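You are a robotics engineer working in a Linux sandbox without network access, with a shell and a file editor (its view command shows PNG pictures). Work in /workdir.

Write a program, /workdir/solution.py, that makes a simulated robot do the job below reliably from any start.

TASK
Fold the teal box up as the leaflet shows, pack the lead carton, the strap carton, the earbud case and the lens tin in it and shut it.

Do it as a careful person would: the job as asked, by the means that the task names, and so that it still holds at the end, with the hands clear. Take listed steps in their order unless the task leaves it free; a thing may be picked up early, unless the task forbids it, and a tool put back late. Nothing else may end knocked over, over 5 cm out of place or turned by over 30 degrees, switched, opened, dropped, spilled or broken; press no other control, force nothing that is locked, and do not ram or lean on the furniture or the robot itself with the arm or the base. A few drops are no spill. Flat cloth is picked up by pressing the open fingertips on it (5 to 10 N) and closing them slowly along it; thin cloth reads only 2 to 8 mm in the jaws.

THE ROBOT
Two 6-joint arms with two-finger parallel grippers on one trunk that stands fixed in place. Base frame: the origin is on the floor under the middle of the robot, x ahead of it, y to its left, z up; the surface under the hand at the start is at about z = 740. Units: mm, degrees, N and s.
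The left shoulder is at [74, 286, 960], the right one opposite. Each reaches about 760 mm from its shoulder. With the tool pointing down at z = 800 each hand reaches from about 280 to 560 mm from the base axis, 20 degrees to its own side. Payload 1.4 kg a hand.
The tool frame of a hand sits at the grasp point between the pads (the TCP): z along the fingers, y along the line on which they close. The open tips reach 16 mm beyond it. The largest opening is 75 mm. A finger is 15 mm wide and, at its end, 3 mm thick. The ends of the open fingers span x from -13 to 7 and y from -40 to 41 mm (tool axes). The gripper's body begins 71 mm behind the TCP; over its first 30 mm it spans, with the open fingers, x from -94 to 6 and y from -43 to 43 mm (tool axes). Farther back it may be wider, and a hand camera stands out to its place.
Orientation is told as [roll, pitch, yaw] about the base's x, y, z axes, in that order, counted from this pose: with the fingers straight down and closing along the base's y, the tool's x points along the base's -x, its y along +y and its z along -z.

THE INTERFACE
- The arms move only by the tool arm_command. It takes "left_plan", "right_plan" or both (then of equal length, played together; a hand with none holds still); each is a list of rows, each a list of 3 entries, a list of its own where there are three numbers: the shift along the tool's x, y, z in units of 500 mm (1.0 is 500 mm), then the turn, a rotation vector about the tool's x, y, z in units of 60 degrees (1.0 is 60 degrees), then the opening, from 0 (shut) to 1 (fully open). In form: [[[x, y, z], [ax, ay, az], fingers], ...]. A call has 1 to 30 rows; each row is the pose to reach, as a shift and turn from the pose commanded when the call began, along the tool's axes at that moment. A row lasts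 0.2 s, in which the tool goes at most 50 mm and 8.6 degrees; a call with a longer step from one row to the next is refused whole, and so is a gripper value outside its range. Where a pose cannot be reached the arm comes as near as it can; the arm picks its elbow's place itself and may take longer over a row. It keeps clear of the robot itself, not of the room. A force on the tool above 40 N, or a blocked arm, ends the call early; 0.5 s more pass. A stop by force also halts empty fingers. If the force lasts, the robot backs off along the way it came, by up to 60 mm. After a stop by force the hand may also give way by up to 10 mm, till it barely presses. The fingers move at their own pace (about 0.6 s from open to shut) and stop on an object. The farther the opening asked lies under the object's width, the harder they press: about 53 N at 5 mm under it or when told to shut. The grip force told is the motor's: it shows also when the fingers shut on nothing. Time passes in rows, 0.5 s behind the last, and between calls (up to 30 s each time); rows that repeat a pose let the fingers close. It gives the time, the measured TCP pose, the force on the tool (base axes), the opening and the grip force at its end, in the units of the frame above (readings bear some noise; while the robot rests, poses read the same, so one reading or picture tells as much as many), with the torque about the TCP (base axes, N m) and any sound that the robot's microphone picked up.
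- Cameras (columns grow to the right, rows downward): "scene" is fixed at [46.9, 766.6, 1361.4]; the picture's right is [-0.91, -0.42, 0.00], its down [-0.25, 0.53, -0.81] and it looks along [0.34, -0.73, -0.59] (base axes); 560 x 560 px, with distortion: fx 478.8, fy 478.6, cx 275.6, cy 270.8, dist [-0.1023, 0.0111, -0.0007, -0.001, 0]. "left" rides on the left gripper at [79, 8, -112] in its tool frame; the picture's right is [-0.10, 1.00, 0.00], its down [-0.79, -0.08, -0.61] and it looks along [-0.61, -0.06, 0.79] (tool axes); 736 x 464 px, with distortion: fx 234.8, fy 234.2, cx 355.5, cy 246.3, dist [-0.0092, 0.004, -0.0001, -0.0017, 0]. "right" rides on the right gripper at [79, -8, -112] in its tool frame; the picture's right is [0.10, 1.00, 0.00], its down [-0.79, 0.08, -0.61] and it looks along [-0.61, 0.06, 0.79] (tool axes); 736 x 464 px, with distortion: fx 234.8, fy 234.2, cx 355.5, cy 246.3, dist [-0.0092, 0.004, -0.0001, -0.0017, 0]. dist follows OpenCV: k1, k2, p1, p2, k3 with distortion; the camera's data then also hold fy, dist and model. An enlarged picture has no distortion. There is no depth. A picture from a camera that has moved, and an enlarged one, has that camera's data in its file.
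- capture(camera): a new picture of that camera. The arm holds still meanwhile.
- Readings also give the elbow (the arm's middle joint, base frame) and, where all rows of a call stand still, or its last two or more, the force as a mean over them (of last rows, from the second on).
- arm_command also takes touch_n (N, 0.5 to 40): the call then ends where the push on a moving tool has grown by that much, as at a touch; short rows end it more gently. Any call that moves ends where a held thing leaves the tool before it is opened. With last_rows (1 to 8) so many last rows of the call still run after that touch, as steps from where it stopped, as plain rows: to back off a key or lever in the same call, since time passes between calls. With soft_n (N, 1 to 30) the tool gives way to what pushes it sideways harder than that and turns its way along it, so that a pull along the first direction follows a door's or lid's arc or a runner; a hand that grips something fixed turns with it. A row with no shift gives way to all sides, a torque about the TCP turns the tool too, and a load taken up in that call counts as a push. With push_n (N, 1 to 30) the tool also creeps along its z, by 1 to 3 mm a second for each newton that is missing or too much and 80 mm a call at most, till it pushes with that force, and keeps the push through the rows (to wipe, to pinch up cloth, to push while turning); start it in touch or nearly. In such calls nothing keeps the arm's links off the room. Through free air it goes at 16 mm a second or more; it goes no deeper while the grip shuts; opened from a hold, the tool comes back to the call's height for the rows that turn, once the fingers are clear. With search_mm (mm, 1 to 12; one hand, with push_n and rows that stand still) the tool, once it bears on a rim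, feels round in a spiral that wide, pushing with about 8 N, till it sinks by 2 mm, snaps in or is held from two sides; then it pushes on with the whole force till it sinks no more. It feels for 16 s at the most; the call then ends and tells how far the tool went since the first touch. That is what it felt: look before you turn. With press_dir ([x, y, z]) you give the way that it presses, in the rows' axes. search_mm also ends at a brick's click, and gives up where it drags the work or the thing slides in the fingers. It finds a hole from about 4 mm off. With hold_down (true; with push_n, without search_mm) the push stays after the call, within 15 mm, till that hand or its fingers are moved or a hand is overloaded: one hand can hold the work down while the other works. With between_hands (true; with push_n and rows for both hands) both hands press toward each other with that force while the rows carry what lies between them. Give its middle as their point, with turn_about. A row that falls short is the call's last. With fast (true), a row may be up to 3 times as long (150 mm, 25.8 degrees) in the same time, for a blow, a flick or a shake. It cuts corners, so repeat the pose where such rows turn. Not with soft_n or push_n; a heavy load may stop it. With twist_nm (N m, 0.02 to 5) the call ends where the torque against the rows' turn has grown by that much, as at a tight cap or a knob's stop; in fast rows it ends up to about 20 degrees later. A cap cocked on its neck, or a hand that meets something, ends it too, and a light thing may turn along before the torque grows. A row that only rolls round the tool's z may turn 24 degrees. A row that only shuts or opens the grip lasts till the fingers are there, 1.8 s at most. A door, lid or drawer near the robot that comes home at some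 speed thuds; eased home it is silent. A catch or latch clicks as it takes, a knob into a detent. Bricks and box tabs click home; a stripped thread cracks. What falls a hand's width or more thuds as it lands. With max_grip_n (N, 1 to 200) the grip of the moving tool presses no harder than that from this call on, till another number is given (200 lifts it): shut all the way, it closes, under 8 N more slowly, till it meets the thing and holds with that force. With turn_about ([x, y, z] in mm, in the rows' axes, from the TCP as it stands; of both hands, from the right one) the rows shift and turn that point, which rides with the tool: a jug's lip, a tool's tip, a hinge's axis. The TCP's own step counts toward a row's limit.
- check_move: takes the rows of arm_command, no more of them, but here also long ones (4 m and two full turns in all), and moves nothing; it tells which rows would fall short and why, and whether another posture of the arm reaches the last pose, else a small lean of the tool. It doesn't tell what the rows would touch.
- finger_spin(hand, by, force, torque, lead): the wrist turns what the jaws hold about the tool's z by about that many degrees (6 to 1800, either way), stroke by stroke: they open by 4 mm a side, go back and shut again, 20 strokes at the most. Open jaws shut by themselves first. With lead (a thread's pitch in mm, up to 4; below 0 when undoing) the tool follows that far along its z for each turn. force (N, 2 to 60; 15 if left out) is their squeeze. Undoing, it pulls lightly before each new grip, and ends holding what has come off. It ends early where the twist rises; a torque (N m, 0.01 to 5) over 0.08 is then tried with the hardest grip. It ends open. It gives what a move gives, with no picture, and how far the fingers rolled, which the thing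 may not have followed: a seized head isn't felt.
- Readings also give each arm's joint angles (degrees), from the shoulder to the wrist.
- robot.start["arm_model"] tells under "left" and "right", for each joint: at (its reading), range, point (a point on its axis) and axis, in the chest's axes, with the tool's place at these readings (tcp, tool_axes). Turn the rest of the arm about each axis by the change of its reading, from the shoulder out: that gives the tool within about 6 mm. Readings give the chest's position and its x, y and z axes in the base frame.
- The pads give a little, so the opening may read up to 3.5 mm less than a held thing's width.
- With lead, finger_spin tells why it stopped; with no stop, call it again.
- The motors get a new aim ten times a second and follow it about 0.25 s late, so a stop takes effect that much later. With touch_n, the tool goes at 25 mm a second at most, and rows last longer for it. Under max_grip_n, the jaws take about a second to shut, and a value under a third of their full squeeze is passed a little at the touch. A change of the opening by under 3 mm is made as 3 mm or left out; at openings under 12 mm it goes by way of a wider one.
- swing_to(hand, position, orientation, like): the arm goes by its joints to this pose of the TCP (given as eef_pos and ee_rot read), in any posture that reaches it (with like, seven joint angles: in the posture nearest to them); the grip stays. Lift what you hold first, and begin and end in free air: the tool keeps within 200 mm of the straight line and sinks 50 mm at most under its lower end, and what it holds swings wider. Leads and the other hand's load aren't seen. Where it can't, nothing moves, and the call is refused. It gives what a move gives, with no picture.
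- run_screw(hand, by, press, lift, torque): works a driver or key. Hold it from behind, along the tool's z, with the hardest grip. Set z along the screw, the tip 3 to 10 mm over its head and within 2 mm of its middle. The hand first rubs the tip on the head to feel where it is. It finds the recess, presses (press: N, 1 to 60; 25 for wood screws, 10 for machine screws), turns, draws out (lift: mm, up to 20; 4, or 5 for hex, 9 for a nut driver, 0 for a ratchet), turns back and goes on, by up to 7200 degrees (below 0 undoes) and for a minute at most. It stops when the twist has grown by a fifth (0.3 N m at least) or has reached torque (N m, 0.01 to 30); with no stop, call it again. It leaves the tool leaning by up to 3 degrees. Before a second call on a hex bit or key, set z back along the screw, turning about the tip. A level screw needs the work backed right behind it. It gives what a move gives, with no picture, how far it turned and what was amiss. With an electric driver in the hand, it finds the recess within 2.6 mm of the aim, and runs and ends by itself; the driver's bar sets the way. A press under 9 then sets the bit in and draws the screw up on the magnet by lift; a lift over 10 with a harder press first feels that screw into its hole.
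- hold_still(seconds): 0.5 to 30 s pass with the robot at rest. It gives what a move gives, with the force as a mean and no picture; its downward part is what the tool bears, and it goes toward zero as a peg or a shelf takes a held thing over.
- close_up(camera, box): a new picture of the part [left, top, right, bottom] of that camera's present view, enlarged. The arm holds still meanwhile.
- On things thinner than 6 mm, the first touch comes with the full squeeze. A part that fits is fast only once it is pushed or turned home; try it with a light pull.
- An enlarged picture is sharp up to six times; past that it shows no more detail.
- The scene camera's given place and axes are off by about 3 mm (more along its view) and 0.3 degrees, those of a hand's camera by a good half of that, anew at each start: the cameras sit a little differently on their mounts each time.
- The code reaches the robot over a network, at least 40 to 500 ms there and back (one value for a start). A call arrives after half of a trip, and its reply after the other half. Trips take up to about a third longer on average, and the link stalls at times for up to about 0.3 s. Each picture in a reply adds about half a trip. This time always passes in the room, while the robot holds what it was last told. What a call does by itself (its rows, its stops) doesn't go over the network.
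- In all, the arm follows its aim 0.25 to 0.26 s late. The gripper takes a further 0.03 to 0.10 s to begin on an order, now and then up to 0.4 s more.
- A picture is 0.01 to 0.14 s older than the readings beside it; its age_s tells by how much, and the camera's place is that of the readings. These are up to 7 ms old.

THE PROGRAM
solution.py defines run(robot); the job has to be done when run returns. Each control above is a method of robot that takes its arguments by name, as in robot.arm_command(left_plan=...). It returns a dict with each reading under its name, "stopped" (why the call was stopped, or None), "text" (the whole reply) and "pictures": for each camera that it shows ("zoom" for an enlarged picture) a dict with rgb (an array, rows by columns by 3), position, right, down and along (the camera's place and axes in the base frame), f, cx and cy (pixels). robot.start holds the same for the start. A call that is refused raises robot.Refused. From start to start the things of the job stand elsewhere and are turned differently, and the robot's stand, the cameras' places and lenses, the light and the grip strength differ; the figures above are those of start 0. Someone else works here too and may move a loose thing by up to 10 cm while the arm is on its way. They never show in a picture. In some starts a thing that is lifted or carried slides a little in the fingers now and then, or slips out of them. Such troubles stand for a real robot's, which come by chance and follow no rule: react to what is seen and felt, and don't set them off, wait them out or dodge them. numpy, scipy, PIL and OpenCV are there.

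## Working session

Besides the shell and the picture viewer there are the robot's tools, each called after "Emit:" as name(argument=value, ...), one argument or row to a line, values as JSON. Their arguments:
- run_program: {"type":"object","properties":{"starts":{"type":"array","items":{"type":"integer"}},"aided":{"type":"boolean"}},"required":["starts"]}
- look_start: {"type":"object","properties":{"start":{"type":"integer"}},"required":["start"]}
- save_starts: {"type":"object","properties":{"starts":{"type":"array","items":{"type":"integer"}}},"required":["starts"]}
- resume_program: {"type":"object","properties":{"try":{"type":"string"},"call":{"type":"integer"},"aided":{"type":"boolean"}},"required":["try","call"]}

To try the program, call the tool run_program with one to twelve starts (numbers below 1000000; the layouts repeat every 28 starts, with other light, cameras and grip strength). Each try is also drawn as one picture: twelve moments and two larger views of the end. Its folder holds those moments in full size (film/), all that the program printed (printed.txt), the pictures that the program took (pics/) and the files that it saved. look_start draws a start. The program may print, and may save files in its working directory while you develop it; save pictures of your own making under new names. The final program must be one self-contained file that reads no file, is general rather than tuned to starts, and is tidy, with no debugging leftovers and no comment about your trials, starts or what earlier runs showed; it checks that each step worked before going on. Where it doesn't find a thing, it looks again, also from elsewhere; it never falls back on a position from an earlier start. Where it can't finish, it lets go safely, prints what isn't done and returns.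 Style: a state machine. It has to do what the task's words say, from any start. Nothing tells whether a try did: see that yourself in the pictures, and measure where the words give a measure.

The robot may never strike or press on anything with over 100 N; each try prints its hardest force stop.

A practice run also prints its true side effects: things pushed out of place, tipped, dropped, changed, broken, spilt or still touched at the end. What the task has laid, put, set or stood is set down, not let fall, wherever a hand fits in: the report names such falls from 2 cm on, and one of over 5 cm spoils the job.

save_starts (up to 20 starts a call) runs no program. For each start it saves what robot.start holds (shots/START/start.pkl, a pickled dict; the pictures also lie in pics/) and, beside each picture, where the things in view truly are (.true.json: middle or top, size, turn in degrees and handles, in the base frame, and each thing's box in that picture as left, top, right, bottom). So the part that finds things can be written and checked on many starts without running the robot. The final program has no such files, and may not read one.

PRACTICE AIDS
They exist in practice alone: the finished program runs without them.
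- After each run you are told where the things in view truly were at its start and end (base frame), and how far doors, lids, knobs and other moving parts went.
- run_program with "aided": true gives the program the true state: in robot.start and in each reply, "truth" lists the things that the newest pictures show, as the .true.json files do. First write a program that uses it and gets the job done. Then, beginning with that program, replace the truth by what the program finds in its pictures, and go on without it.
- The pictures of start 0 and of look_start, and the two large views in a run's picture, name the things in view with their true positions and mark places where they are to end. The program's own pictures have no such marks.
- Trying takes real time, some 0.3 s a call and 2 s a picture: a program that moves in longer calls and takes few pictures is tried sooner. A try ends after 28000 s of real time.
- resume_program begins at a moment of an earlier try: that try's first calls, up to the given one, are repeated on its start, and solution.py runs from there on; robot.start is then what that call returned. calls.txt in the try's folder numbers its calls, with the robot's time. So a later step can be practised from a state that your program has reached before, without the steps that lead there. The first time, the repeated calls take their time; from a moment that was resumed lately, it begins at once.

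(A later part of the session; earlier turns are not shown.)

```bash
cd /workdir && wc -l src/* dev/*.py | tail -80 && cat src/a_geom.py
```

```text
    37 dev/e43.py
    35 dev/e44.py
    29 dev/e45.py
    24 dev/e46.py
    38 dev/e47.py
    39 dev/e48.py
    10 dev/e49.py
    17 dev/e5.py
    26 dev/e50.py
    25 dev/e51.py
    32 dev/e52.py
    36 dev/e53.py
    37 dev/e54.py
    15 dev/e6.py
    15 dev/e7.py
    22 dev/e8.py
    22 dev/e9.py
     9 dev/ed.py
    50 dev/fit0.py
    11 dev/fits.py
     1 dev/full.py
   116 dev/harness.py
   104 dev/lib0.py
    69 dev/lib1.py
     9 dev/lid0.py
     7 dev/load.py
     6 dev/mk.py
     2 dev/model0.py
     7 dev/o.py
     3 dev/out.py
    23 dev/p1.py
    22 dev/p2.py
    22 dev/p3.py
    20 dev/p4.py
    16 dev/rect.py
    16 dev/sheet.py
    17 dev/sum.py
    17 dev/t1.py
    24 dev/t10.py
     8 dev/t11.py
    30 dev/t12.py
    22 dev/t13.py
    15 dev/t14.py
     7 dev/t15.py
    17 dev/t16.py
    14 dev/t17.py
    25 dev/t18.py
    23 dev/t19.py
    19 dev/t2.py
    14 dev/t20.py
    40 dev/t21.py
    16 dev/t22.py
    16 dev/t23.py
     6 dev/t24.py
    16 dev/t25.py
    11 dev/t3.py
    13 dev/t30.py
    23 dev/t31.py
    16 dev/t32.py
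    23 dev/t33.py
    20 dev/t34.py
    14 dev/t35.py
    21 dev/t36.py
     6 dev/t37.py
    13 dev/t38.py
    12 dev/t39.py
    15 dev/t4.py
    24 dev/t40.py
    15 dev/t41.py
    14 dev/t42.py
    21 dev/t43.py
    28 dev/t44.py
    23 dev/t5.py
    13 dev/t6.py
    24 dev/t7.py
    23 dev/t8.py
    13 dev/t9.py
    15 dev/top.py
    11 dev/tops.py
  4732 total
from collections import Counter, namedtuple
from itertools import product

import cv2
import numpy as np
from scipy.ndimage import map_coordinates
from scipy.optimize import least_squares
from scipy.spatial.transform import Rotation

TABLE_Z = 740.0
U, V, W = np.eye(3)
ZERO = np.zeros(3)
TOOL_DOWN = np.diag([-1.0, 1.0, -1.0])
HANDS = ("left", "right")


class Trouble(Exception):
    """A step cannot be done or did not work."""


# ---------------------------------------------------------------- geometry

def vec(*values):
    return np.array(values, float)


def unit(a):
    return a / np.linalg.norm(a)


def sin(deg):
    return np.sin(np.radians(deg))


def cos(deg):
    return np.cos(np.radians(deg))


def wrap(deg, period=360.0):
    return (deg + period / 2) % period - period / 2


def from_rotvec(deg):
    return cv2.Rodrigues(np.radians(np.asarray(deg, float)))[0]


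def to_rotvec(R):
    return np.degrees(Rotation.from_matrix(R).as_rotvec())


def turn(axis, deg):
    return from_rotvec(unit(np.asarray(axis, float)) * deg)


def heading(direction):
    return np.degrees(np.arctan2(direction[1], direction[0]))


def tool(yaw, pitch=0.0, roll=0.0):
    """Tool axes for the angles in which the robot reads its orientation."""
    return turn(W, yaw) @ turn(V, pitch) @ turn(U, roll) @ TOOL_DOWN


class Frame:
    """A rigid placement: local coordinates to outer ones."""

    def __init__(self, R=np.eye(3), t=ZERO):
        self.R, self.t = np.array(R, float), np.array(t, float)

    def __call__(self, points):
        return np.asarray(points, float) @ self.R.T + self.t

    def __matmul__(self, other):
        return Frame(self.R @ other.R, self(other.t))

    def inverse(self):
        return Frame(self.R.T, -self.R.T @ self.t)

    @staticmethod
    def about(point, R):
        return Frame(R, point - R @ point)

    @staticmethod
    def on_table(x, y, yaw):
        return Frame(turn(W, yaw), (x, y, TABLE_Z))

    @property
    def yaw(self):
        return heading(self.R[:, 0])

    def laid_flat(self):
        return Frame.on_table(*self.t[:2], self.yaw)


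WORLD = Frame()


def apart(a, b):
    """Distance and angle between two frames."""
    return np.linalg.norm(b.t - a.t), np.linalg.norm(to_rotvec(b.R @ a.R.T))


def between(a, b, share):
    return Frame(from_rotvec(share * to_rotvec(b.R @ a.R.T)) @ a.R, a.t + share * (b.t - a.t))
```

```bash
cd /workdir && cat src/b_arms.py
```

```text
# -------------------------------------------------------------------- arms

JOINTS = [0, 1, 3, 4, 5, 6]                       # the readings that belong to moving joints
JOINT_PLAY = vec(0.27, 1.05, 0.8, 0.78, 0.78, 0.75)  # degrees by which friction holds a joint back
JOINT_SAG = vec(0.0, 0.1, 0.17, 0.05, 0.1, 0.0)
JOINT_STIFFNESS = vec(80, 80, 80, 11, 11, 11)     # N m / rad
STRAIGHT_ELBOW = 30.0
SPARE = vec(5, 5, 26, 6, 6, 6)                    # joint travel that a plan leaves unused
MOST_BEND = vec(105, 23)                          # mm and degrees by which a command may lead the tool
HULL = vec((0, 0, 0), (79, 0, -112), (-60, 0, -90), (0, 0, -185))   # TCP, camera, gripper, wrist
STAND = vec(205, 180, 230, 200)                   # how near in x these may come to the robot's stand
PARKED = vec(10, -45, 60, 30, 90, 0)              # high up, out of the scene camera's view
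TIP = 16.0                                        # fingertips beyond the TCP
OPEN = 75.0

# A way point: the middle between the fingertips, the tool axes, the opening, the force that the
# hand is to exert and its point of attack seen from that middle. None keeps the last value.
At = namedtuple("At", "tip R gap push lever", defaults=(None, None, None, None, ZERO))


class Chain:
    """Kinematics of one arm, from the model that the robot tells."""

    def __init__(self, model, chest):
        self.zero = np.array(model["at"])[JOINTS]
        self.offsets = np.zeros(6)      # by which the joints truly stand beyond their readings
        self.low, self.high = np.array(model["range"], float)[JOINTS].T
        self.low[2] = STRAIGHT_ELBOW
        self.points = chest(np.array(model["point"])[JOINTS])
        self.axes = np.array([unit(chest.R @ a) for a in np.array(model["axis"])[JOINTS]])
        axes = Rotation.from_matrix(np.array(model["tool_axes"]).T).as_matrix()
        self.tcp = chest @ Frame(axes, model["tcp"])

    def forward(self, q):
        """The TCP's frame, and each joint's point and axis."""
        R, t, points, axes = np.eye(3), ZERO, [], []
        for point, axis, angle in zip(self.points, self.axes, q + self.offsets - self.zero):
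            points.append(R @ point + t)
            axes.append(R @ axis)
            Q = from_rotvec(axis * angle)
            R, t = R @ Q, t + R @ (point - Q @ point)
        return Frame(R, t) @ self.tcp, np.array(points), np.array(axes)

    def as_read(self, q):
        """The TCP's frame as the robot itself reckons it."""
        return self.forward(q - self.offsets)[0]

    def bend(self, q, load):
        """By how much the command has to lead the joints, for the fingertips to exert a load."""
        tcp, points, axes = self.forward(q)
        torque = np.cross(axes, (tcp(W * TIP) - points) / 1000) @ load[:3] + axes @ load[3:]
        bend = np.degrees(torque / JOINT_STIFFNESS)
        return bend / max(1.0, *(apart(tcp, self.forward(q + bend)[0]) / MOST_BEND))

    def inverse(self, goal, q, margin=1.0):
        """Joint angles near q for a TCP frame, and how far they miss it."""
        for _ in range(30):
            tcp, points, axes = self.forward(q)
            miss = np.r_[goal.t - tcp.t, np.radians(to_rotvec(goal.R @ tcp.R.T)) * 200]
            if np.linalg.norm(miss) < 0.1:
                break
            J = np.vstack([np.cross(axes, tcp.t - points).T, axes.T * 200])
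            step = np.degrees(np.linalg.solve(J.T @ J + 25 * np.eye(6), J.T @ miss))
            q = np.clip(q + step * min(1, 20 / np.abs(step).max()), self.low + margin, self.high - np.minimum(margin, 6))
        return q, np.linalg.norm(miss)

    def solve(self, goal, margin=1.0):
        """Like inverse, from the usual elbow-up posture."""
        shoulder = self.points[0]
        bearing = heading(goal.t - shoulder)
        roll = wrap(heading(goal.R[:, 1]) - 90 - bearing)
        mirror = np.sign(shoulder[1])
        return self.inverse(goal, vec(-mirror * bearing, 40, 95, 35, 90, np.clip(mirror * roll, -110, 110)), margin)


class Arm:
    """One arm: what it is meant to do, what it was told, and what it reads."""

    def __init__(self, name, reading):
        self.name = name
        chest = Frame(np.array(reading["chest axes"]).T, reading["chest position"])
        self.chain = Chain(reading["arm_model"][name], chest)
        self.gap = OPEN
        self.read(reading)
        self.told = self.reading
        self.start_over()

    def read(self, reading):
        roll, pitch, yaw = reading[self.name + "_ee_rot"]
        self.reading = Frame(tool(yaw, pitch, roll), reading[self.name + "_eef_pos"])
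        self.joints = np.array(reading[self.name + "_joint angles"])[JOINTS]
        self.force = np.array(reading[self.name + "_wrist_force"])
        self.opening = reading[self.name + "_finger_gap"]
        self.squeeze = reading[self.name + "_finger_force"]

    def start_over(self):
        self.aim = self.joints
        self.sense, self.trim, self.load = np.zeros(6), np.zeros(6), np.zeros(6)

    def correction(self):
        """What turns a pose that the robot tells for this hand into the true one."""
        return self.chain.forward(self.joints)[0] @ self.chain.as_read(self.joints).inverse()

    def tip_in(self, frame):
        """The frame of the fingertips' middle, as measured, in the given frame."""
        return frame.inverse() @ self.correction() @ self.reading @ Frame(t=W * TIP)

    def aim_in(self, frame):
        return frame.inverse() @ self.chain.forward(self.aim)[0] @ Frame(t=W * TIP)

    @staticmethod
    def tcp_for(frame, tip, R):
        return frame @ Frame(R, tip - TIP * R[:, 2])

    @staticmethod
    def load_for(frame, at):
        return np.r_[frame.R @ at.push, frame.R @ np.cross(at.lever, at.push) / 1000]

    def row(self, q, load, gap):
        """The pose to tell so that the soft, sticky joints come to q and exert the load."""
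        self.sense = np.clip(self.sense + (q - self.aim) / 0.12, -1, 1)
        self.aim, self.load, self.gap = q, load, gap
        told = q + JOINT_PLAY * self.sense - JOINT_SAG + self.trim + self.chain.bend(q, load)
        return self.chain.as_read(np.clip(told, self.chain.low + 0.5, self.chain.high - 0.5)), gap

    def stations(self, frame, way):
        """Fingertip frame, load and opening: now and at each way point."""
        result = [(self.aim_in(frame), self.load, self.gap)]
        for at in way:
            now, load, gap = result[-1]
            if at.push is not None:
                load = self.load_for(frame, at)
            result.append((Frame(now.R if at.R is None else at.R, now.t if at.tip is None else at.tip),
                           load, gap if at.gap is None else at.gap))
        return result

    def along(self, frame, stations, counts):
        """Joint angles, loads and openings for straight lines between the stations."""
        q, steps = self.aim, []
        for (now, load, gap), (goal, new_load, new_gap), count in zip(stations, stations[1:], counts):
            for s in np.arange(1, count + 1) / count:
                tip = between(now, goal, s)
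                q, miss = self.chain.inverse(self.tcp_for(frame, tip.t, tip.R), q)
                if miss > 6:
                    raise Trouble(f"the {self.name} hand cannot reach {frame(tip.t).round()}")
                steps.append((q, load + s * (new_load - load), gap + s * (new_gap - gap) if new_gap else 0.0))
        return steps

    def reaches(self, frame, way):
        """Whether all way points are in reach, clear of the stand and with some joint travel to spare."""
        for at in way:
            goal = self.tcp_for(frame, at.tip, at.R)
            if not self.clear(goal):
                return False
            q, miss = self.chain.solve(goal, SPARE)
            if at.push is not None:
                goal = self.chain.forward(q + self.chain.bend(q, self.load_for(frame, at)))[0]
            if miss > 1 or not self.clear(goal):
                return False
        return True

    @staticmethod
    def clear(tcp):
        x, _, z = tcp(HULL).T
        return (x + 0.4 * np.maximum(812 - z, 0) > STAND).all()

    def across(self, frame, at):
        """The same for a swing by the joints, through free air."""
        goal = self.tcp_for(frame, at.tip, at.R)
        q, miss = self.chain.solve(goal)
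        if miss > 6:
            raise Trouble(f"the {self.name} hand cannot reach {goal.t.round()}")
        return self.by_joints(q, self.gap if at.gap is None else at.gap)

    def by_joints(self, q, gap):
        count = int(np.ceil(max(np.abs(q - self.aim) / vec(4, 4, 4, 6, 6, 7)) + 1e-6))
        return [(self.aim + s * (q - self.aim), np.zeros(6), gap) for s in np.arange(1, count + 1) / count]


class Arms:
    """Sends the motions of both arms and takes their pictures."""

    def __init__(self, robot):
        self.robot = robot
        self.left, self.right = (Arm(name, robot.start) for name in HANDS)
        self.scene_correction = WORLD
        self.clicks = 0

    def call(self, control, **arguments):
        try:
            reply = getattr(self.robot, control)(**arguments)
        except self.robot.Refused as refusal:
            raise Trouble(f"the robot refused: {refusal}") from None
        if "left_eef_pos" in reply:
            self.left.read(reply)
            self.right.read(reply)
        self.clicks += str(reply.get("heard")).count("click")
        return reply

    def move(self, frame, ways, speed=20.0, spin=6.0, **options):
        """Lead the arms of the dict through their way points, in step; speeds are per row."""
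        stations = {arm: arm.stations(frame, way) for arm, way in ways.items()}
        counts = np.ones(max(map(len, ways.values())), int)
        for own in stations.values():
            for k, ((now, load, _), (goal, new_load, _)) in enumerate(zip(own, own[1:])):
                shift, swing = apart(now, goal)
                rows = max(shift / speed, swing / spin, np.linalg.norm((new_load - load)[:3]) / 5)
                counts[k] = max(counts[k], np.ceil(rows - 1e-3))
        self.play({arm: arm.along(frame, own, counts) for arm, own in stations.items()}, **options)

    def swing(self, frame, goals):
        self.play({arm: arm.across(frame, at) for arm, at in goals.items()})

    def settle(self, arm):
        """Take out what the joints' friction has left of a move."""
        miss = arm.aim - arm.joints
        off = np.abs(miss) > vec(0.12, 0.12, 0.15, 0.35, 0.35, 0.6)
        if off.any():
            onward = off & (miss * arm.sense > 0.9 * np.abs(miss))
            arm.trim = np.where(onward, miss, 0.0)
            arm.sense = np.where(off, np.sign(miss), arm.sense)
            self.play({arm: [(arm.aim, arm.load, arm.gap)] * 2})
            arm.trim = np.zeros(6)

    def play(self, steps, **options):
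        rows = self.short_rows({arm: [arm.row(*step) for step in own] for arm, own in self.eased(steps).items()})
        for first in range(0, len(rows), 30):
            part, plans = rows[first:first + 30], {}
            for arm in steps:
                back = arm.told.inverse()
                plans[arm.name + "_plan"] = [[(back(pose.t) / 500).tolist(), (to_rotvec(back.R @ pose.R) / 60).tolist(),
                                              float(np.clip(gap / OPEN, 0, 1))]
                                             for pose, gap in (row[arm] for row in part)]
            reply = self.call("arm_command", **plans, **options)
            why = reply["stopped"] or next((line for line in reply["text"].splitlines() if "out of reach" in line), None)
            for arm in steps:
                arm.told = arm.reading if why else part[-1][arm][0]
            if why:
                raise Trouble(f"a move ended early: {why}")

    def anchor(self, arm):
        """Tell the arm its pose outright, so that both agree on it after a move that ended early."""
        roll, pitch, yaw = Rotation.from_matrix(arm.told.R @ TOOL_DOWN).as_euler("xyz", degrees=True)
        self.call("swing_to", hand=arm.name, position=arm.told.t.tolist(), orientation=[roll, pitch, yaw])

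    @staticmethod
    def eased(steps):
        """The steps, divided where a stretched arm would move its joints fast under a load."""
        last, result = {arm: (arm.aim, arm.load) for arm in steps}, {arm: [] for arm in steps}
        for k in range(max(map(len, steps.values()))):
            goal = {arm: own[min(k, len(own) - 1)] for arm, own in steps.items()}
            count = 1 + int(max(np.abs(q - last[arm][0])[1:3].max() / np.interp(q[2], (60, 100), (1.0, 3.5))
                                * (np.linalg.norm(load[:3]) > 8) for arm, (q, load, _) in goal.items()))
            for arm, (q, load, gap) in goal.items():
                result[arm] += [(q + s * (last[arm][0] - q), load + s * (last[arm][1] - load), gap)
                                for s in np.arange(count)[::-1] / count]
                last[arm] = q, load
        return result

    @staticmethod
    def short_rows(poses):
        """Rows for all arms together, none longer than the robot takes them."""
        last, rows = {arm: arm.told for arm in poses}, []
        for k in range(max(map(len, poses.values()))):
            goal = {arm: own[min(k, len(own) - 1)] for arm, own in poses.items()}
            count = int(np.max([vec(*apart(last[arm], goal[arm][0])) / (48, 8.4) for arm in poses])) + 1
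            rows += [{arm: (between(last[arm], pose, s), gap) for arm, (pose, gap) in goal.items()}
                     for s in np.arange(1, count + 1) / count]
            last = {arm: pose for arm, (pose, _) in goal.items()}
        return rows

    def picture(self, camera, box=None):
        if box is None:
            picture = Picture(self.call("capture", camera=camera)["pictures"][camera])
        else:
            picture = Picture(self.call("close_up", camera=camera, box=[float(b) for b in box])["pictures"]["zoom"])
        picture.camera = (getattr(self, camera).correction() if camera in HANDS else self.scene_correction) @ picture.camera
        return picture
```

```bash
cd /workdir && cat src/c_sight.py
```

```text
# ----------------------------------------------------------------- pictures

class Picture:
    """A picture with its camera."""

    def __init__(self, data):
        self.rgb = data["rgb"]
        self.height, self.width = self.rgb.shape[:2]
        self.camera = Frame(np.array([data["right"], data["down"], data["along"]]).T, data["position"])
        self.focal = vec(data["f"], data.get("fy", data["f"]))
        self.centre = vec(data["cx"], data["cy"])
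        self.dist = np.array(data.get("dist", np.zeros(5)), float)
        smooth = cv2.GaussianBlur(self.rgb.astype(np.float32), (0, 0), 0.6)
        self.teal = (smooth[..., 1:].mean(-1) - smooth[..., 0]) / (smooth.mean(-1) + 12)
        grey = (np.abs(self.teal - 0.04) < 0.19) & (smooth.mean(-1) < 95)
        self.veil = cv2.morphologyEx(grey.astype(np.float32), cv2.MORPH_OPEN, np.ones((5, 5)))     # the grippers

    def project(self, points):
        local = (np.asarray(points, float) - self.camera.t) @ self.camera.R
        depth = np.maximum(local[..., 2], 1.0)
        x, y = local[..., 0] / depth, local[..., 1] / depth
        k1, k2, p1, p2, k3 = self.dist
        r2 = x * x + y * y
        k = 1 + k1 * r2 + k2 * r2 ** 2 + k3 * r2 ** 3
        bent = np.stack([x * k + 2 * p1 * x * y + p2 * (r2 + 2 * x * x),
                         y * k + p1 * (r2 + 2 * y * y) + 2 * p2 * x * y], -1)
        return np.where((r2 < 4)[..., None], bent * self.focal + self.centre, -1e4)

    def rays(self, pixels):
        K = np.array([[self.focal[0], 0, self.centre[0]], [0, self.focal[1], self.centre[1]], [0, 0, 1]])
        flat = cv2.undistortPoints(np.asarray(pixels, float).reshape(-1, 1, 2), K, self.dist)[:, 0]
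        return np.c_[flat, np.ones(len(flat))] @ self.camera.R.T

    def holds(self, pixels, border=3):
        x, y = pixels[..., 0], pixels[..., 1]
        return (x > border) & (x < self.width - border) & (y > border) & (y < self.height - border)

    def tints(self):
        """Masks of the colours that matter, judged against the wood of the table."""
        r, g, b = np.log(cv2.GaussianBlur(self.rgb.astype(np.float32), (0, 0), 0.8) + 2).transpose(2, 0, 1)
        wood = (np.abs(r - g - 0.32) < 0.22) & (np.abs(b - g + 0.45) < 0.25) & (g > 3.8)
        red, blue, level = (c - np.median(c[wood] if wood.any() else c) for c in (r - g, b - g, g))
        grey = (blue > 0.16) & (np.abs(red + 0.26) < 0.18)
        return {"yellow": (blue < -0.35) & (np.abs(red + 0.05) < 0.25) & (level > -1.2),
                "pink": (blue > 0.2) & (red > -0.04) & (level > -1.2), "pale": grey & (level > -0.4),
                "robot": (blue > 0.1) & (red > -0.5) & (level <= -0.4), "wood": wood}

    def from_above(self, plane, reach):
        """A function that maps a mask of the picture on a plane, with a cell for each millimetre."""
        x, y = np.meshgrid(np.arange(-reach[0], reach[0]), np.arange(-reach[1], reach[1]))
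        pixels = np.float32(self.project(plane(np.stack([x, y, 0 * x], -1))))
        return lambda mask, outside=0: cv2.remap(np.float32(mask), pixels, None, cv2.INTER_LINEAR, borderValue=outside) > 0.5

    @staticmethod
    def sample(image, pixels):
        return map_coordinates(image, [pixels[..., 1], pixels[..., 0]], order=1, mode="nearest")


def climb(merit, start, steps):
    """A summit of the merit near the start, and its height; the steps are halved three times."""
    best, height = np.array(start, float), merit(*start)
    for scale in (1, 0.5, 0.25, 0.125):
        risen = True
        while risen:
            risen = False
            for step in np.r_[np.diag(steps), -np.diag(steps)] * scale:
                found = merit(*(best + step))
                if found > height:
                    best, height, risen = best + step, found, True
    return best, height


def hull_of(points):
    return cv2.convexHull(np.float32(points)[:, :2].copy())[:, 0]


def depth_in(points, point):
    """How far a point lies within the hull of the points, seen from above; below 0 outside of it."""
    return cv2.pointPolygonTest(hull_of(points), (float(point[0]), float(point[1])), True)


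def filled(shape, *polygons):
    canvas = np.zeros(shape, np.uint8)
    for polygon in polygons:
        cv2.fillPoly(canvas, [np.round(np.clip(polygon, -2000, 2000) * 8).astype(np.int32)], 1, shift=3)
    return canvas > 0


# ------------------------------------------------------------------ the box
# Box frame: u across the blank, v towards the lid, w up from the table; origin under the
# middle of the bottom. Panels are given as they lie in the flat blank.

CARD = 2.7


class Panel:
    def __init__(self, parent, hinge, outward, outline, creases, holes=()):
        self.parent, self.outward = parent, outward
        self.hinge = vec(*hinge, CARD / 2)
        self.axis = np.cross(outward, W)
        self.outline = np.array(outline, float)
        self.length = ((self.outline - hinge) @ outward[:2]).max()
        rim = np.array(self.rim_of(self.outline, creases, 1)
                       + [point for hole in holes for point in self.rim_of(np.array(hole), (), -1)])
        self.rim, self.normals, self.on_crease = rim[:, :3], rim[:, 3:6], rim[:, 6] > 0
        self.corner = self.outline.min(0) - 2
        self.mask = np.zeros(((self.outline.max(0) - self.corner + 2) * 2).astype(int)[::-1], np.uint8)
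        cv2.fillPoly(self.mask, [np.round((np.array(line) - self.corner) * 2).astype(np.int32)
                                 for line in (outline, *holes)], 1)

    @staticmethod
    def rim_of(line, creases, side):
        ends = np.roll(line, -1, 0)
        side = side * np.sign((line[:, 0] * ends[:, 1] - line[:, 1] * ends[:, 0]).sum())
        rim = []
        for index, (a, b) in enumerate(zip(line, ends)):
            size = np.linalg.norm(b - a)
            along = (b - a) / size
            rim += [(*(a + along * s), CARD / 2, side * along[1], -side * along[0], 0, index in creases)
                    for s in np.arange(2.5, size - 2.5, 4.0)]
        return rim

    def covers(self, points):
        cell = np.round((points[..., :2] - self.corner) * 2).astype(int)
        return self.mask[np.clip(cell[..., 1], 0, self.mask.shape[0] - 1),
                         np.clip(cell[..., 0], 0, self.mask.shape[1] - 1)] > 0


def blank_panels():
    def both(half):
        return half + [(-u, v) for u, v in half[::-1]]

    slots = [[(s * 34.7, -73.5), (s * 71.3, -73.5), (s * 71.3, -69), (s * 34.7, -69)] for s in (-1, 1)]
    panels = {
        "bottom": Panel(None, (0, 0), V, both([(96.6, -76.7), (96.6, 76.6)]), (0, 1, 2, 3), slots),
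        "front": Panel("bottom", (0, -76.7), -V, both([(97, -76.7), (97, -129.7)]), (1, 3)),
        "top": Panel("front", (0, -129.7), -V, both([(93.2, -129.7), (93.2, -136.3)]), (1, 3)),
        "inner": Panel("top", (0, -136.3), -V, both([(93, -136.3), (90.3, -187.5), (70, -187.5), (68, -190.5),
                                                    (37, -190.5), (35.5, -187.5)]), (11,)),
        "back": Panel("bottom", (0, 76.6), V, both([(96, 76.6), (96, 129.7)]), (1, 3)),
        "lid": Panel("back", (0, 129.7), V, both([(92.3, 129.7), (92.3, 272.6)]), (0, 1, 2, 3)),
        "flap": Panel("lid", (0, 272.6), V, both([(86.5, 272.6), (75, 314.5)]), (3,)),
    }
    wing = [(92.3, 135), (98, 136.5), (108.5, 141), (118.5, 151), (127.5, 165), (136.3, 183), (136.3, 245.7),
            (92.3, 263)]
    ear = [(98.7, 73.3), (146.7, 73.3), (146.7, 114), (136.8, 132.6), (98.7, 132.6)]
    for s, side in ((-1, "left"), (1, "right")):
        panels[f"{side} side"] = Panel("bottom", (s * 96.6, 0), s * U, [
            (s * 96.6, -73.3), (s * 148.5, -73.3), (s * 148.5, 73.3), (s * 96.6, 73.3)], (0, 2, 3))
        panels[f"{side} wing"] = Panel("lid", (s * 92.3, 210), s * U, [(s * u, v) for u, v in wing], (7,))
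        for e, end in ((-1, "front"), (1, "back")):
            panels[f"{side} {end} ear"] = Panel(f"{side} side", (s * 122, e * 73.3), e * V,
                                                [(s * u, e * v) for u, v in ear], (0,))
    return panels


PANELS = blank_panels()
HINGES = [name for name in PANELS if name != "bottom"]
LOCKED = {"front": 90, "top": 83, "inner": 97, "left side": 90, "right side": 90, "left front ear": 90, "right front ear": 90}
RIM_PANEL = np.concatenate([[k] * len(p.rim) for k, p in enumerate(PANELS.values())])
RIM_CREASE = np.concatenate([p.on_crease for p in PANELS.values()])


def panel_frames(pose, angles):
    """For each panel, where its points in the flat blank have got to."""
    frames = {"bottom": pose}
    for name in HINGES:
        panel = PANELS[name]
        frames[name] = frames[panel.parent] @ Frame.about(panel.hinge, turn(panel.axis, angles[name]))
    return frames


def card_in_the_way(frames, eye, points):
    """Per panel and point: where the ray from the eye meets the panel, 1 being the point itself."""
    hits = np.full((len(PANELS), len(points)), np.inf)
    for k, (name, panel) in enumerate(PANELS.items()):
        back = frames[name].inverse()
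        start = back(eye)
        ray = back(points) - start
        share = (CARD / 2 - start[2]) / np.where(np.abs(ray[:, 2]) < 1e-6, 1e-6, ray[:, 2])
        met = (share > 0) & (share < 50)
        met[met] = panel.covers(start + share[met, None] * ray[met])
        hits[k, met] = share[met]
    return hits


Rim = namedtuple("Rim", "points pixels across panel")


def visible_rim(picture, frames):
    """The points of the card's rim at which the picture should change from teal to something else."""
    eye = picture.camera.t
    points, normals, faces = [], [], []
    for name, panel in PANELS.items():
        frame = frames[name]
        face = frame.R[:, 2] * np.sign((eye - frame(panel.hinge)) @ frame.R[:, 2])
        points.append(frame(panel.rim) + face * CARD / 2)
        normals.append(panel.normals @ frame.R.T)
        faces.append(np.tile(face, (len(panel.rim), 1)))
    points, normals, faces = map(np.concatenate, (points, normals, faces))
    sight = eye - points
    distance = np.linalg.norm(sight, axis=1)
    sight /= distance[:, None]
    pixels = picture.project(points)
    tangent = picture.project(points + np.cross(faces, normals)) - pixels
    across = tangent[:, ::-1] * (1, -1) / (np.linalg.norm(tangent, axis=1)[:, None] + 1e-9)
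    stretch = ((picture.project(points + normals) - pixels) * across).sum(1)
    across *= np.sign(stretch)[:, None]
    scale = picture.focal[0] / distance
    facing, cut = (faces * sight).sum(1), (normals * sight).sum(1)
    beyond = points + normals * np.clip(1.6 / (np.abs(stretch) + 1e-6), 1.2, 12)[:, None] - faces * CARD / 2
    hits = card_in_the_way(frames, eye, np.r_[points - normals - faces * CARD / 2, beyond])
    hits[RIM_PANEL, np.arange(len(points))] = np.inf
    hidden, behind = hits.min(0).reshape(2, -1)
    shows_cut = ~RIM_CREASE & (cut * CARD * scale > 1.2) & (behind > 1.01)
    seen = picture.holds(pixels) & (hidden > 0.995)
    own = seen & (facing > np.where(RIM_CREASE, 0.01, 0.1)) & (np.isinf(behind) | shows_cut)
    other = seen & shows_cut & np.isfinite(behind) & (cut * CARD * scale > 2.5)
    far_side = points[other] - faces[other] * CARD
    return Rim(np.r_[points[own], far_side], np.r_[pixels[own], picture.project(far_side)],
               np.r_[across[own], -across[other]], np.r_[RIM_PANEL[own], RIM_PANEL[other]])


def find_edges(picture, rim, reach):
    """For each rim point, the offset in pixels to the nearest place where the teal ends, or nan."""
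    offsets = np.arange(-reach - 3, reach + 4.01, 0.5)
    pixels = rim.pixels[:, None] + rim.across[:, None] * offsets[:, None]
    profile = picture.sample(picture.teal, pixels)
    drop = profile[:, 4:-8] - profile[:, 8:-4]
    before, at, after = drop[:, :-2], drop[:, 1:-1], drop[:, 2:]
    veiled = picture.sample(picture.veil, pixels[:, 13:-1]) > 0.5
    edge = (at >= before) & (at > after) & (at > 0.15) & (profile[:, 3:-11] > 0.25) & ~veiled
    places = offsets[7:-7]
    nearest = np.where(edge, np.abs(places), np.inf).argmin(1)
    pick = np.arange(len(nearest)), nearest
    curve = np.minimum(before[pick] - 2 * at[pick] + after[pick], -1e-6)
    return np.where(edge[pick], places[nearest] + 0.25 * (before[pick] - after[pick]) / curve, np.nan)


def unveiled(picture, rim):
    """Which rim points are not behind the robot."""
    inside, outside = rim.pixels - 2 * rim.across, rim.pixels + 3 * rim.across
    return (np.abs(picture.sample(picture.teal, inside) - 0.07) > 0.2) & (picture.sample(picture.veil, outside) < 0.5)


def moved_by(name):
    """Which panels turn with a hinge."""
    def below(panel):
        return panel is not None and (panel == name or below(PANELS[panel].parent))
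    return np.array([below(panel) for panel in PANELS])


MOVED_BY = {name: moved_by(name) for name in HINGES}
Fit = namedtuple("Fit", "pose angles matched share")
ROUGH = (25, 25, 6, 2, 2, 8)            # doubts about the box's pose, in mm and degrees
ON_TABLE = (15, 15, 2, 0.7, 0.7, 6)


def fit_box(picture, guess, doubt, pose, angles, loose, ignore, reaches):
    """Fit the box's pose, within some doubt of a guess, and the loose hinges' angles to the edges in a picture."""
    angles, first = dict(angles), dict(angles)
    ignored = np.any([MOVED_BY[name] for name in ignore] + [np.zeros(len(PANELS), bool)], 0)
    for reach in reaches:
        for _ in range(2):
            frames = panel_frames(pose, angles)
            rim = visible_rim(picture, frames)
            rim = Rim(*(part[~ignored[rim.panel]] for part in rim))
            offsets = find_edges(picture, rim, reach)
            found = ~np.isnan(offsets)
            if found.sum() < 12:
                return Fit(pose, angles, 0, 0.0)
            points, pixels, across, panel = (part[found] for part in rim)
            offsets, middle = offsets[found], points.mean(0)
            motions = [np.tile(axis, (len(points), 1)) for axis in np.eye(3)]
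            motions += [np.cross(axis, points - middle) * np.radians(1) for axis in np.eye(3)]
            for name in loose:
                frame, own = frames[name], PANELS[name]
                motions.append(np.cross(frame.R @ own.axis, points - frame(own.hinge))
                               * np.radians(1) * MOVED_BY[name][panel, None])
            J = np.array([((picture.project(points + 0.1 * m) - pixels) * across).sum(1) * 10 for m in motions]).T
            prior = (reach / np.r_[doubt, np.full(len(loose), 4.0)]) ** 2
            gone = np.r_[middle - guess(pose.inverse()(middle)), to_rotvec(pose.R @ guess.R.T),
                         [angles[name] - first[name] for name in loose]]
            step = np.zeros(len(prior))
            for _ in range(3):
                weight = 1 / (1 + ((offsets - J @ step) / (reach / 4)) ** 2)
                step = np.linalg.solve(J.T @ (J * weight[:, None]) + np.diag(prior),
                                       J.T @ (weight * offsets) - prior * gone)
            pose = Frame(t=step[:3]) @ Frame.about(middle, from_rotvec(step[3:6])) @ pose
            for name, change in zip(loose, step[6:]):
                angles[name] += change
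    matched = int((np.abs(offsets) < 1.2).sum())
    return Fit(pose, angles, matched, matched / max(matched, unveiled(picture, rim).sum(), 1))


def spot_checks(picture):
    """Points on rays through a coarse grid of pixels, and how much it counts that card lies on each."""
    pixels = np.stack(np.meshgrid(np.arange(4, picture.width, 8), np.arange(4, picture.height, 8)), -1).reshape(-1, 2)
    weights = np.where(picture.sample(picture.teal, pixels) > 0.25, 0.5, -0.25 * (1 - picture.sample(picture.veil, pixels)))
    return picture.camera.t + picture.rays(pixels) * 100, weights


def agreement(picture, spots, pose, angles, reach):
    """Points of the card's rim and area that the picture confirms, less those that it refutes."""
    frames = panel_frames(pose, angles)
    rim = visible_rim(picture, frames)
    closeness = np.nan_to_num(1 - (find_edges(picture, rim, reach) / (reach + 1)) ** 2)
    covered = np.isfinite(card_in_the_way(frames, picture.camera.t, spots[0])).any(0)
    return closeness.sum() - 0.5 * ((closeness == 0) & unveiled(picture, rim)).sum() + spots[1] @ covered


def springy(angles):
    """The hinges of panels that neither lie on the table nor are held by the locked front wall."""
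    def raised(name):
        return name != "bottom" and (abs(angles[name]) > 5 or raised(PANELS[name].parent))

    return [name for name in HINGES if raised(name) and not (angles["top"] > 70 and name in LOCKED)]


def measure_box(picture, guess, angles, ranges, doubt=ON_TABLE):
    """Like fit_box, for hinges of which no more is known than a range of angles."""
    loose = [name for name in springy(angles) if name not in ranges]
    pose = fit_box(picture, guess, doubt, guess, angles, [], ranges, (24, 16)).pose
    pose, angles, *_ = fit_box(picture, guess, doubt, pose, angles, loose, ranges, (12, 8, 5, 3))
    expected, spots = dict(angles), spot_checks(picture)

    def best(names, step, reach):
        def merit(values):
            trial = dict(zip(names, values))
            return (agreement(picture, spots, pose, {**angles, **trial}, reach)
                    - 0.03 * sum(abs(trial[name] - expected[name]) for name in names))
        return zip(names, max(product(*(np.arange(ranges[n][0], ranges[n][1] + 1, step) for n in names)), key=merit))

    for first, second in zip(ranges, list(ranges)[1:]):
        if MOVED_BY[first][list(PANELS).index(second)] and min(np.ptp(ranges[first]), np.ptp(ranges[second])) > 25:
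            angles.update(best((first, second), 5.0, 6))
            angles = fit_box(picture, guess, doubt, pose, angles, [first, second], [], (6, 4)).angles
    for name in ranges:
        angles.update(best((name,), 2.0, 3))
    return fit_box(picture, guess, doubt, pose, angles, loose + list(ranges), [], (4, 3, 2))


def card_outlines(angles):
    return [frame(np.insert(PANELS[name].outline, 2, CARD / 2, 1)) for name, frame in panel_frames(WORLD, angles).items()]


def find_box(picture, angles, yaws):
    """The pose on the table in which the box best covers the largest patch of teal, and how well it does."""
    teal = cv2.morphologyEx(np.uint8(picture.teal > 0.25), cv2.MORPH_OPEN, np.ones((3, 3)))
    count, labels, stats, _ = cv2.connectedComponentsWithStats(cv2.dilate(teal, np.ones((5, 5))))
    if count < 2:
        return None, 0.0
    teal = ((labels == 1 + stats[1:, 4].argmax()) & (teal > 0))[::2, ::2]
    outlines = card_outlines(angles)
    points, breaks = np.concatenate(outlines), np.cumsum([len(outline) for outline in outlines])[:-1]
    middle = (points.min(0) + points.max(0)) / 2

    def pose(x, y, yaw):
        return Frame.on_table(x, y, yaw) @ Frame(t=-middle * (1, 1, 0))

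    def likeness(*place):
        shown = filled(teal.shape, *np.split(picture.project(pose(*place)(points)) / 2, breaks))
        return (shown & teal).sum() / (shown | teal).sum()

    ray = picture.rays(np.argwhere(teal).mean(0)[::-1] * 2)[0]
    x, y, _ = picture.camera.t + ray * (TABLE_Z + middle[2] - picture.camera.t[2]) / ray[2]
    place, merit = max((climb(likeness, (x, y, yaw), (12, 12, 8)) for yaw in yaws), key=lambda top: top[1])
    return pose(*place), merit


# --------------------------------------------------------------- the things

class Thing:
    """A thing to pack; its x runs along its longer side."""

    def __init__(self, length, width, height, rounding, tint):
        self.length, self.width, self.height, self.tint = length, width, height, tint
        self.round = rounding * 2 == width
        self.outline = np.array([(np.sign(cos(corner + 45)) * (length / 2 - rounding) + rounding * cos(corner + arc),
                                  np.sign(sin(corner + 45)) * (width / 2 - rounding) + rounding * sin(corner + arc), 0)
                                 for corner in (0, 90, 180, 270) for arc in (0, 22, 45, 68, 90)])


THINGS = {"lead carton": Thing(66, 46, 20, 0, "yellow"), "strap carton": Thing(70, 36, 17, 0, "pink"),
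          "earbud case": Thing(58, 38, 21, 11, "pale"), "lens tin": Thing(46, 46, 18, 23, "pale")}
Sighting = namedtuple("Sighting", "pose likeness")


def sightings(picture, thing, floor, reach):
    """Where the picture shows something like the thing, on the floor given and within reach of its origin."""
    view = picture.from_above(floor @ Frame(t=W * thing.height), reach)
    tints = picture.tints()
    own, hidden = view(tints[thing.tint]), view(tints["robot"], outside=1) & ~view(tints[thing.tint])
    own = cv2.morphologyEx(own.astype(np.uint8), cv2.MORPH_CLOSE, np.ones((5, 5)))
    count, labels, stats, middles = cv2.connectedComponentsWithStats(cv2.morphologyEx(own, cv2.MORPH_OPEN, np.ones((9, 9))))
    eye, found = floor.inverse()(picture.camera.t), []
    for label in range(1, count):
        place, size, area = stats[label, :2], stats[label, 2:4], stats[label, 4]
        if not 0.3 < area / (thing.length * thing.width) < 3.5 or place.min() == 0 or (place + size - 2 * vec(*reach)).max() == 0:
            continue
        corner = np.maximum(middles[label].astype(int) - 75, 0)
        window = np.s_[corner[1]:corner[1] + 150, corner[0]:corner[0] + 150]
        blob = (cv2.dilate((labels[window] == label).astype(np.uint8), np.ones((7, 7))) & own[window]) > 0
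        other, shift = (own[window] == 0) & ~hidden[window], vec(*reach) - corner

        def likeness(x, y, yaw):
            top = (thing.outline @ turn(W, yaw).T)[:, :2] + (x, y)
            foot = top + (eye[:2] - top) * thing.height / eye[2]
            face = filled(blob.shape, top + shift)
            whole = filled(blob.shape, hull_of(np.r_[top, foot] + shift))
            shown = face if thing.tint == "pale" else whole
            return (whole & blob).sum() / (blob.sum() + (shown & other).sum() + 0.25 * (shown & hidden[window]).sum())

        first = middles[label] - reach
        (x, y, yaw), merit = max((climb(likeness, (*first, yaw), (6, 6, 10)) for yaw in (0, 60, 120)), key=lambda top: top[1])
        found.append(Sighting(floor @ Frame(turn(W, yaw), (x, y, 0)), merit))
    return found
```

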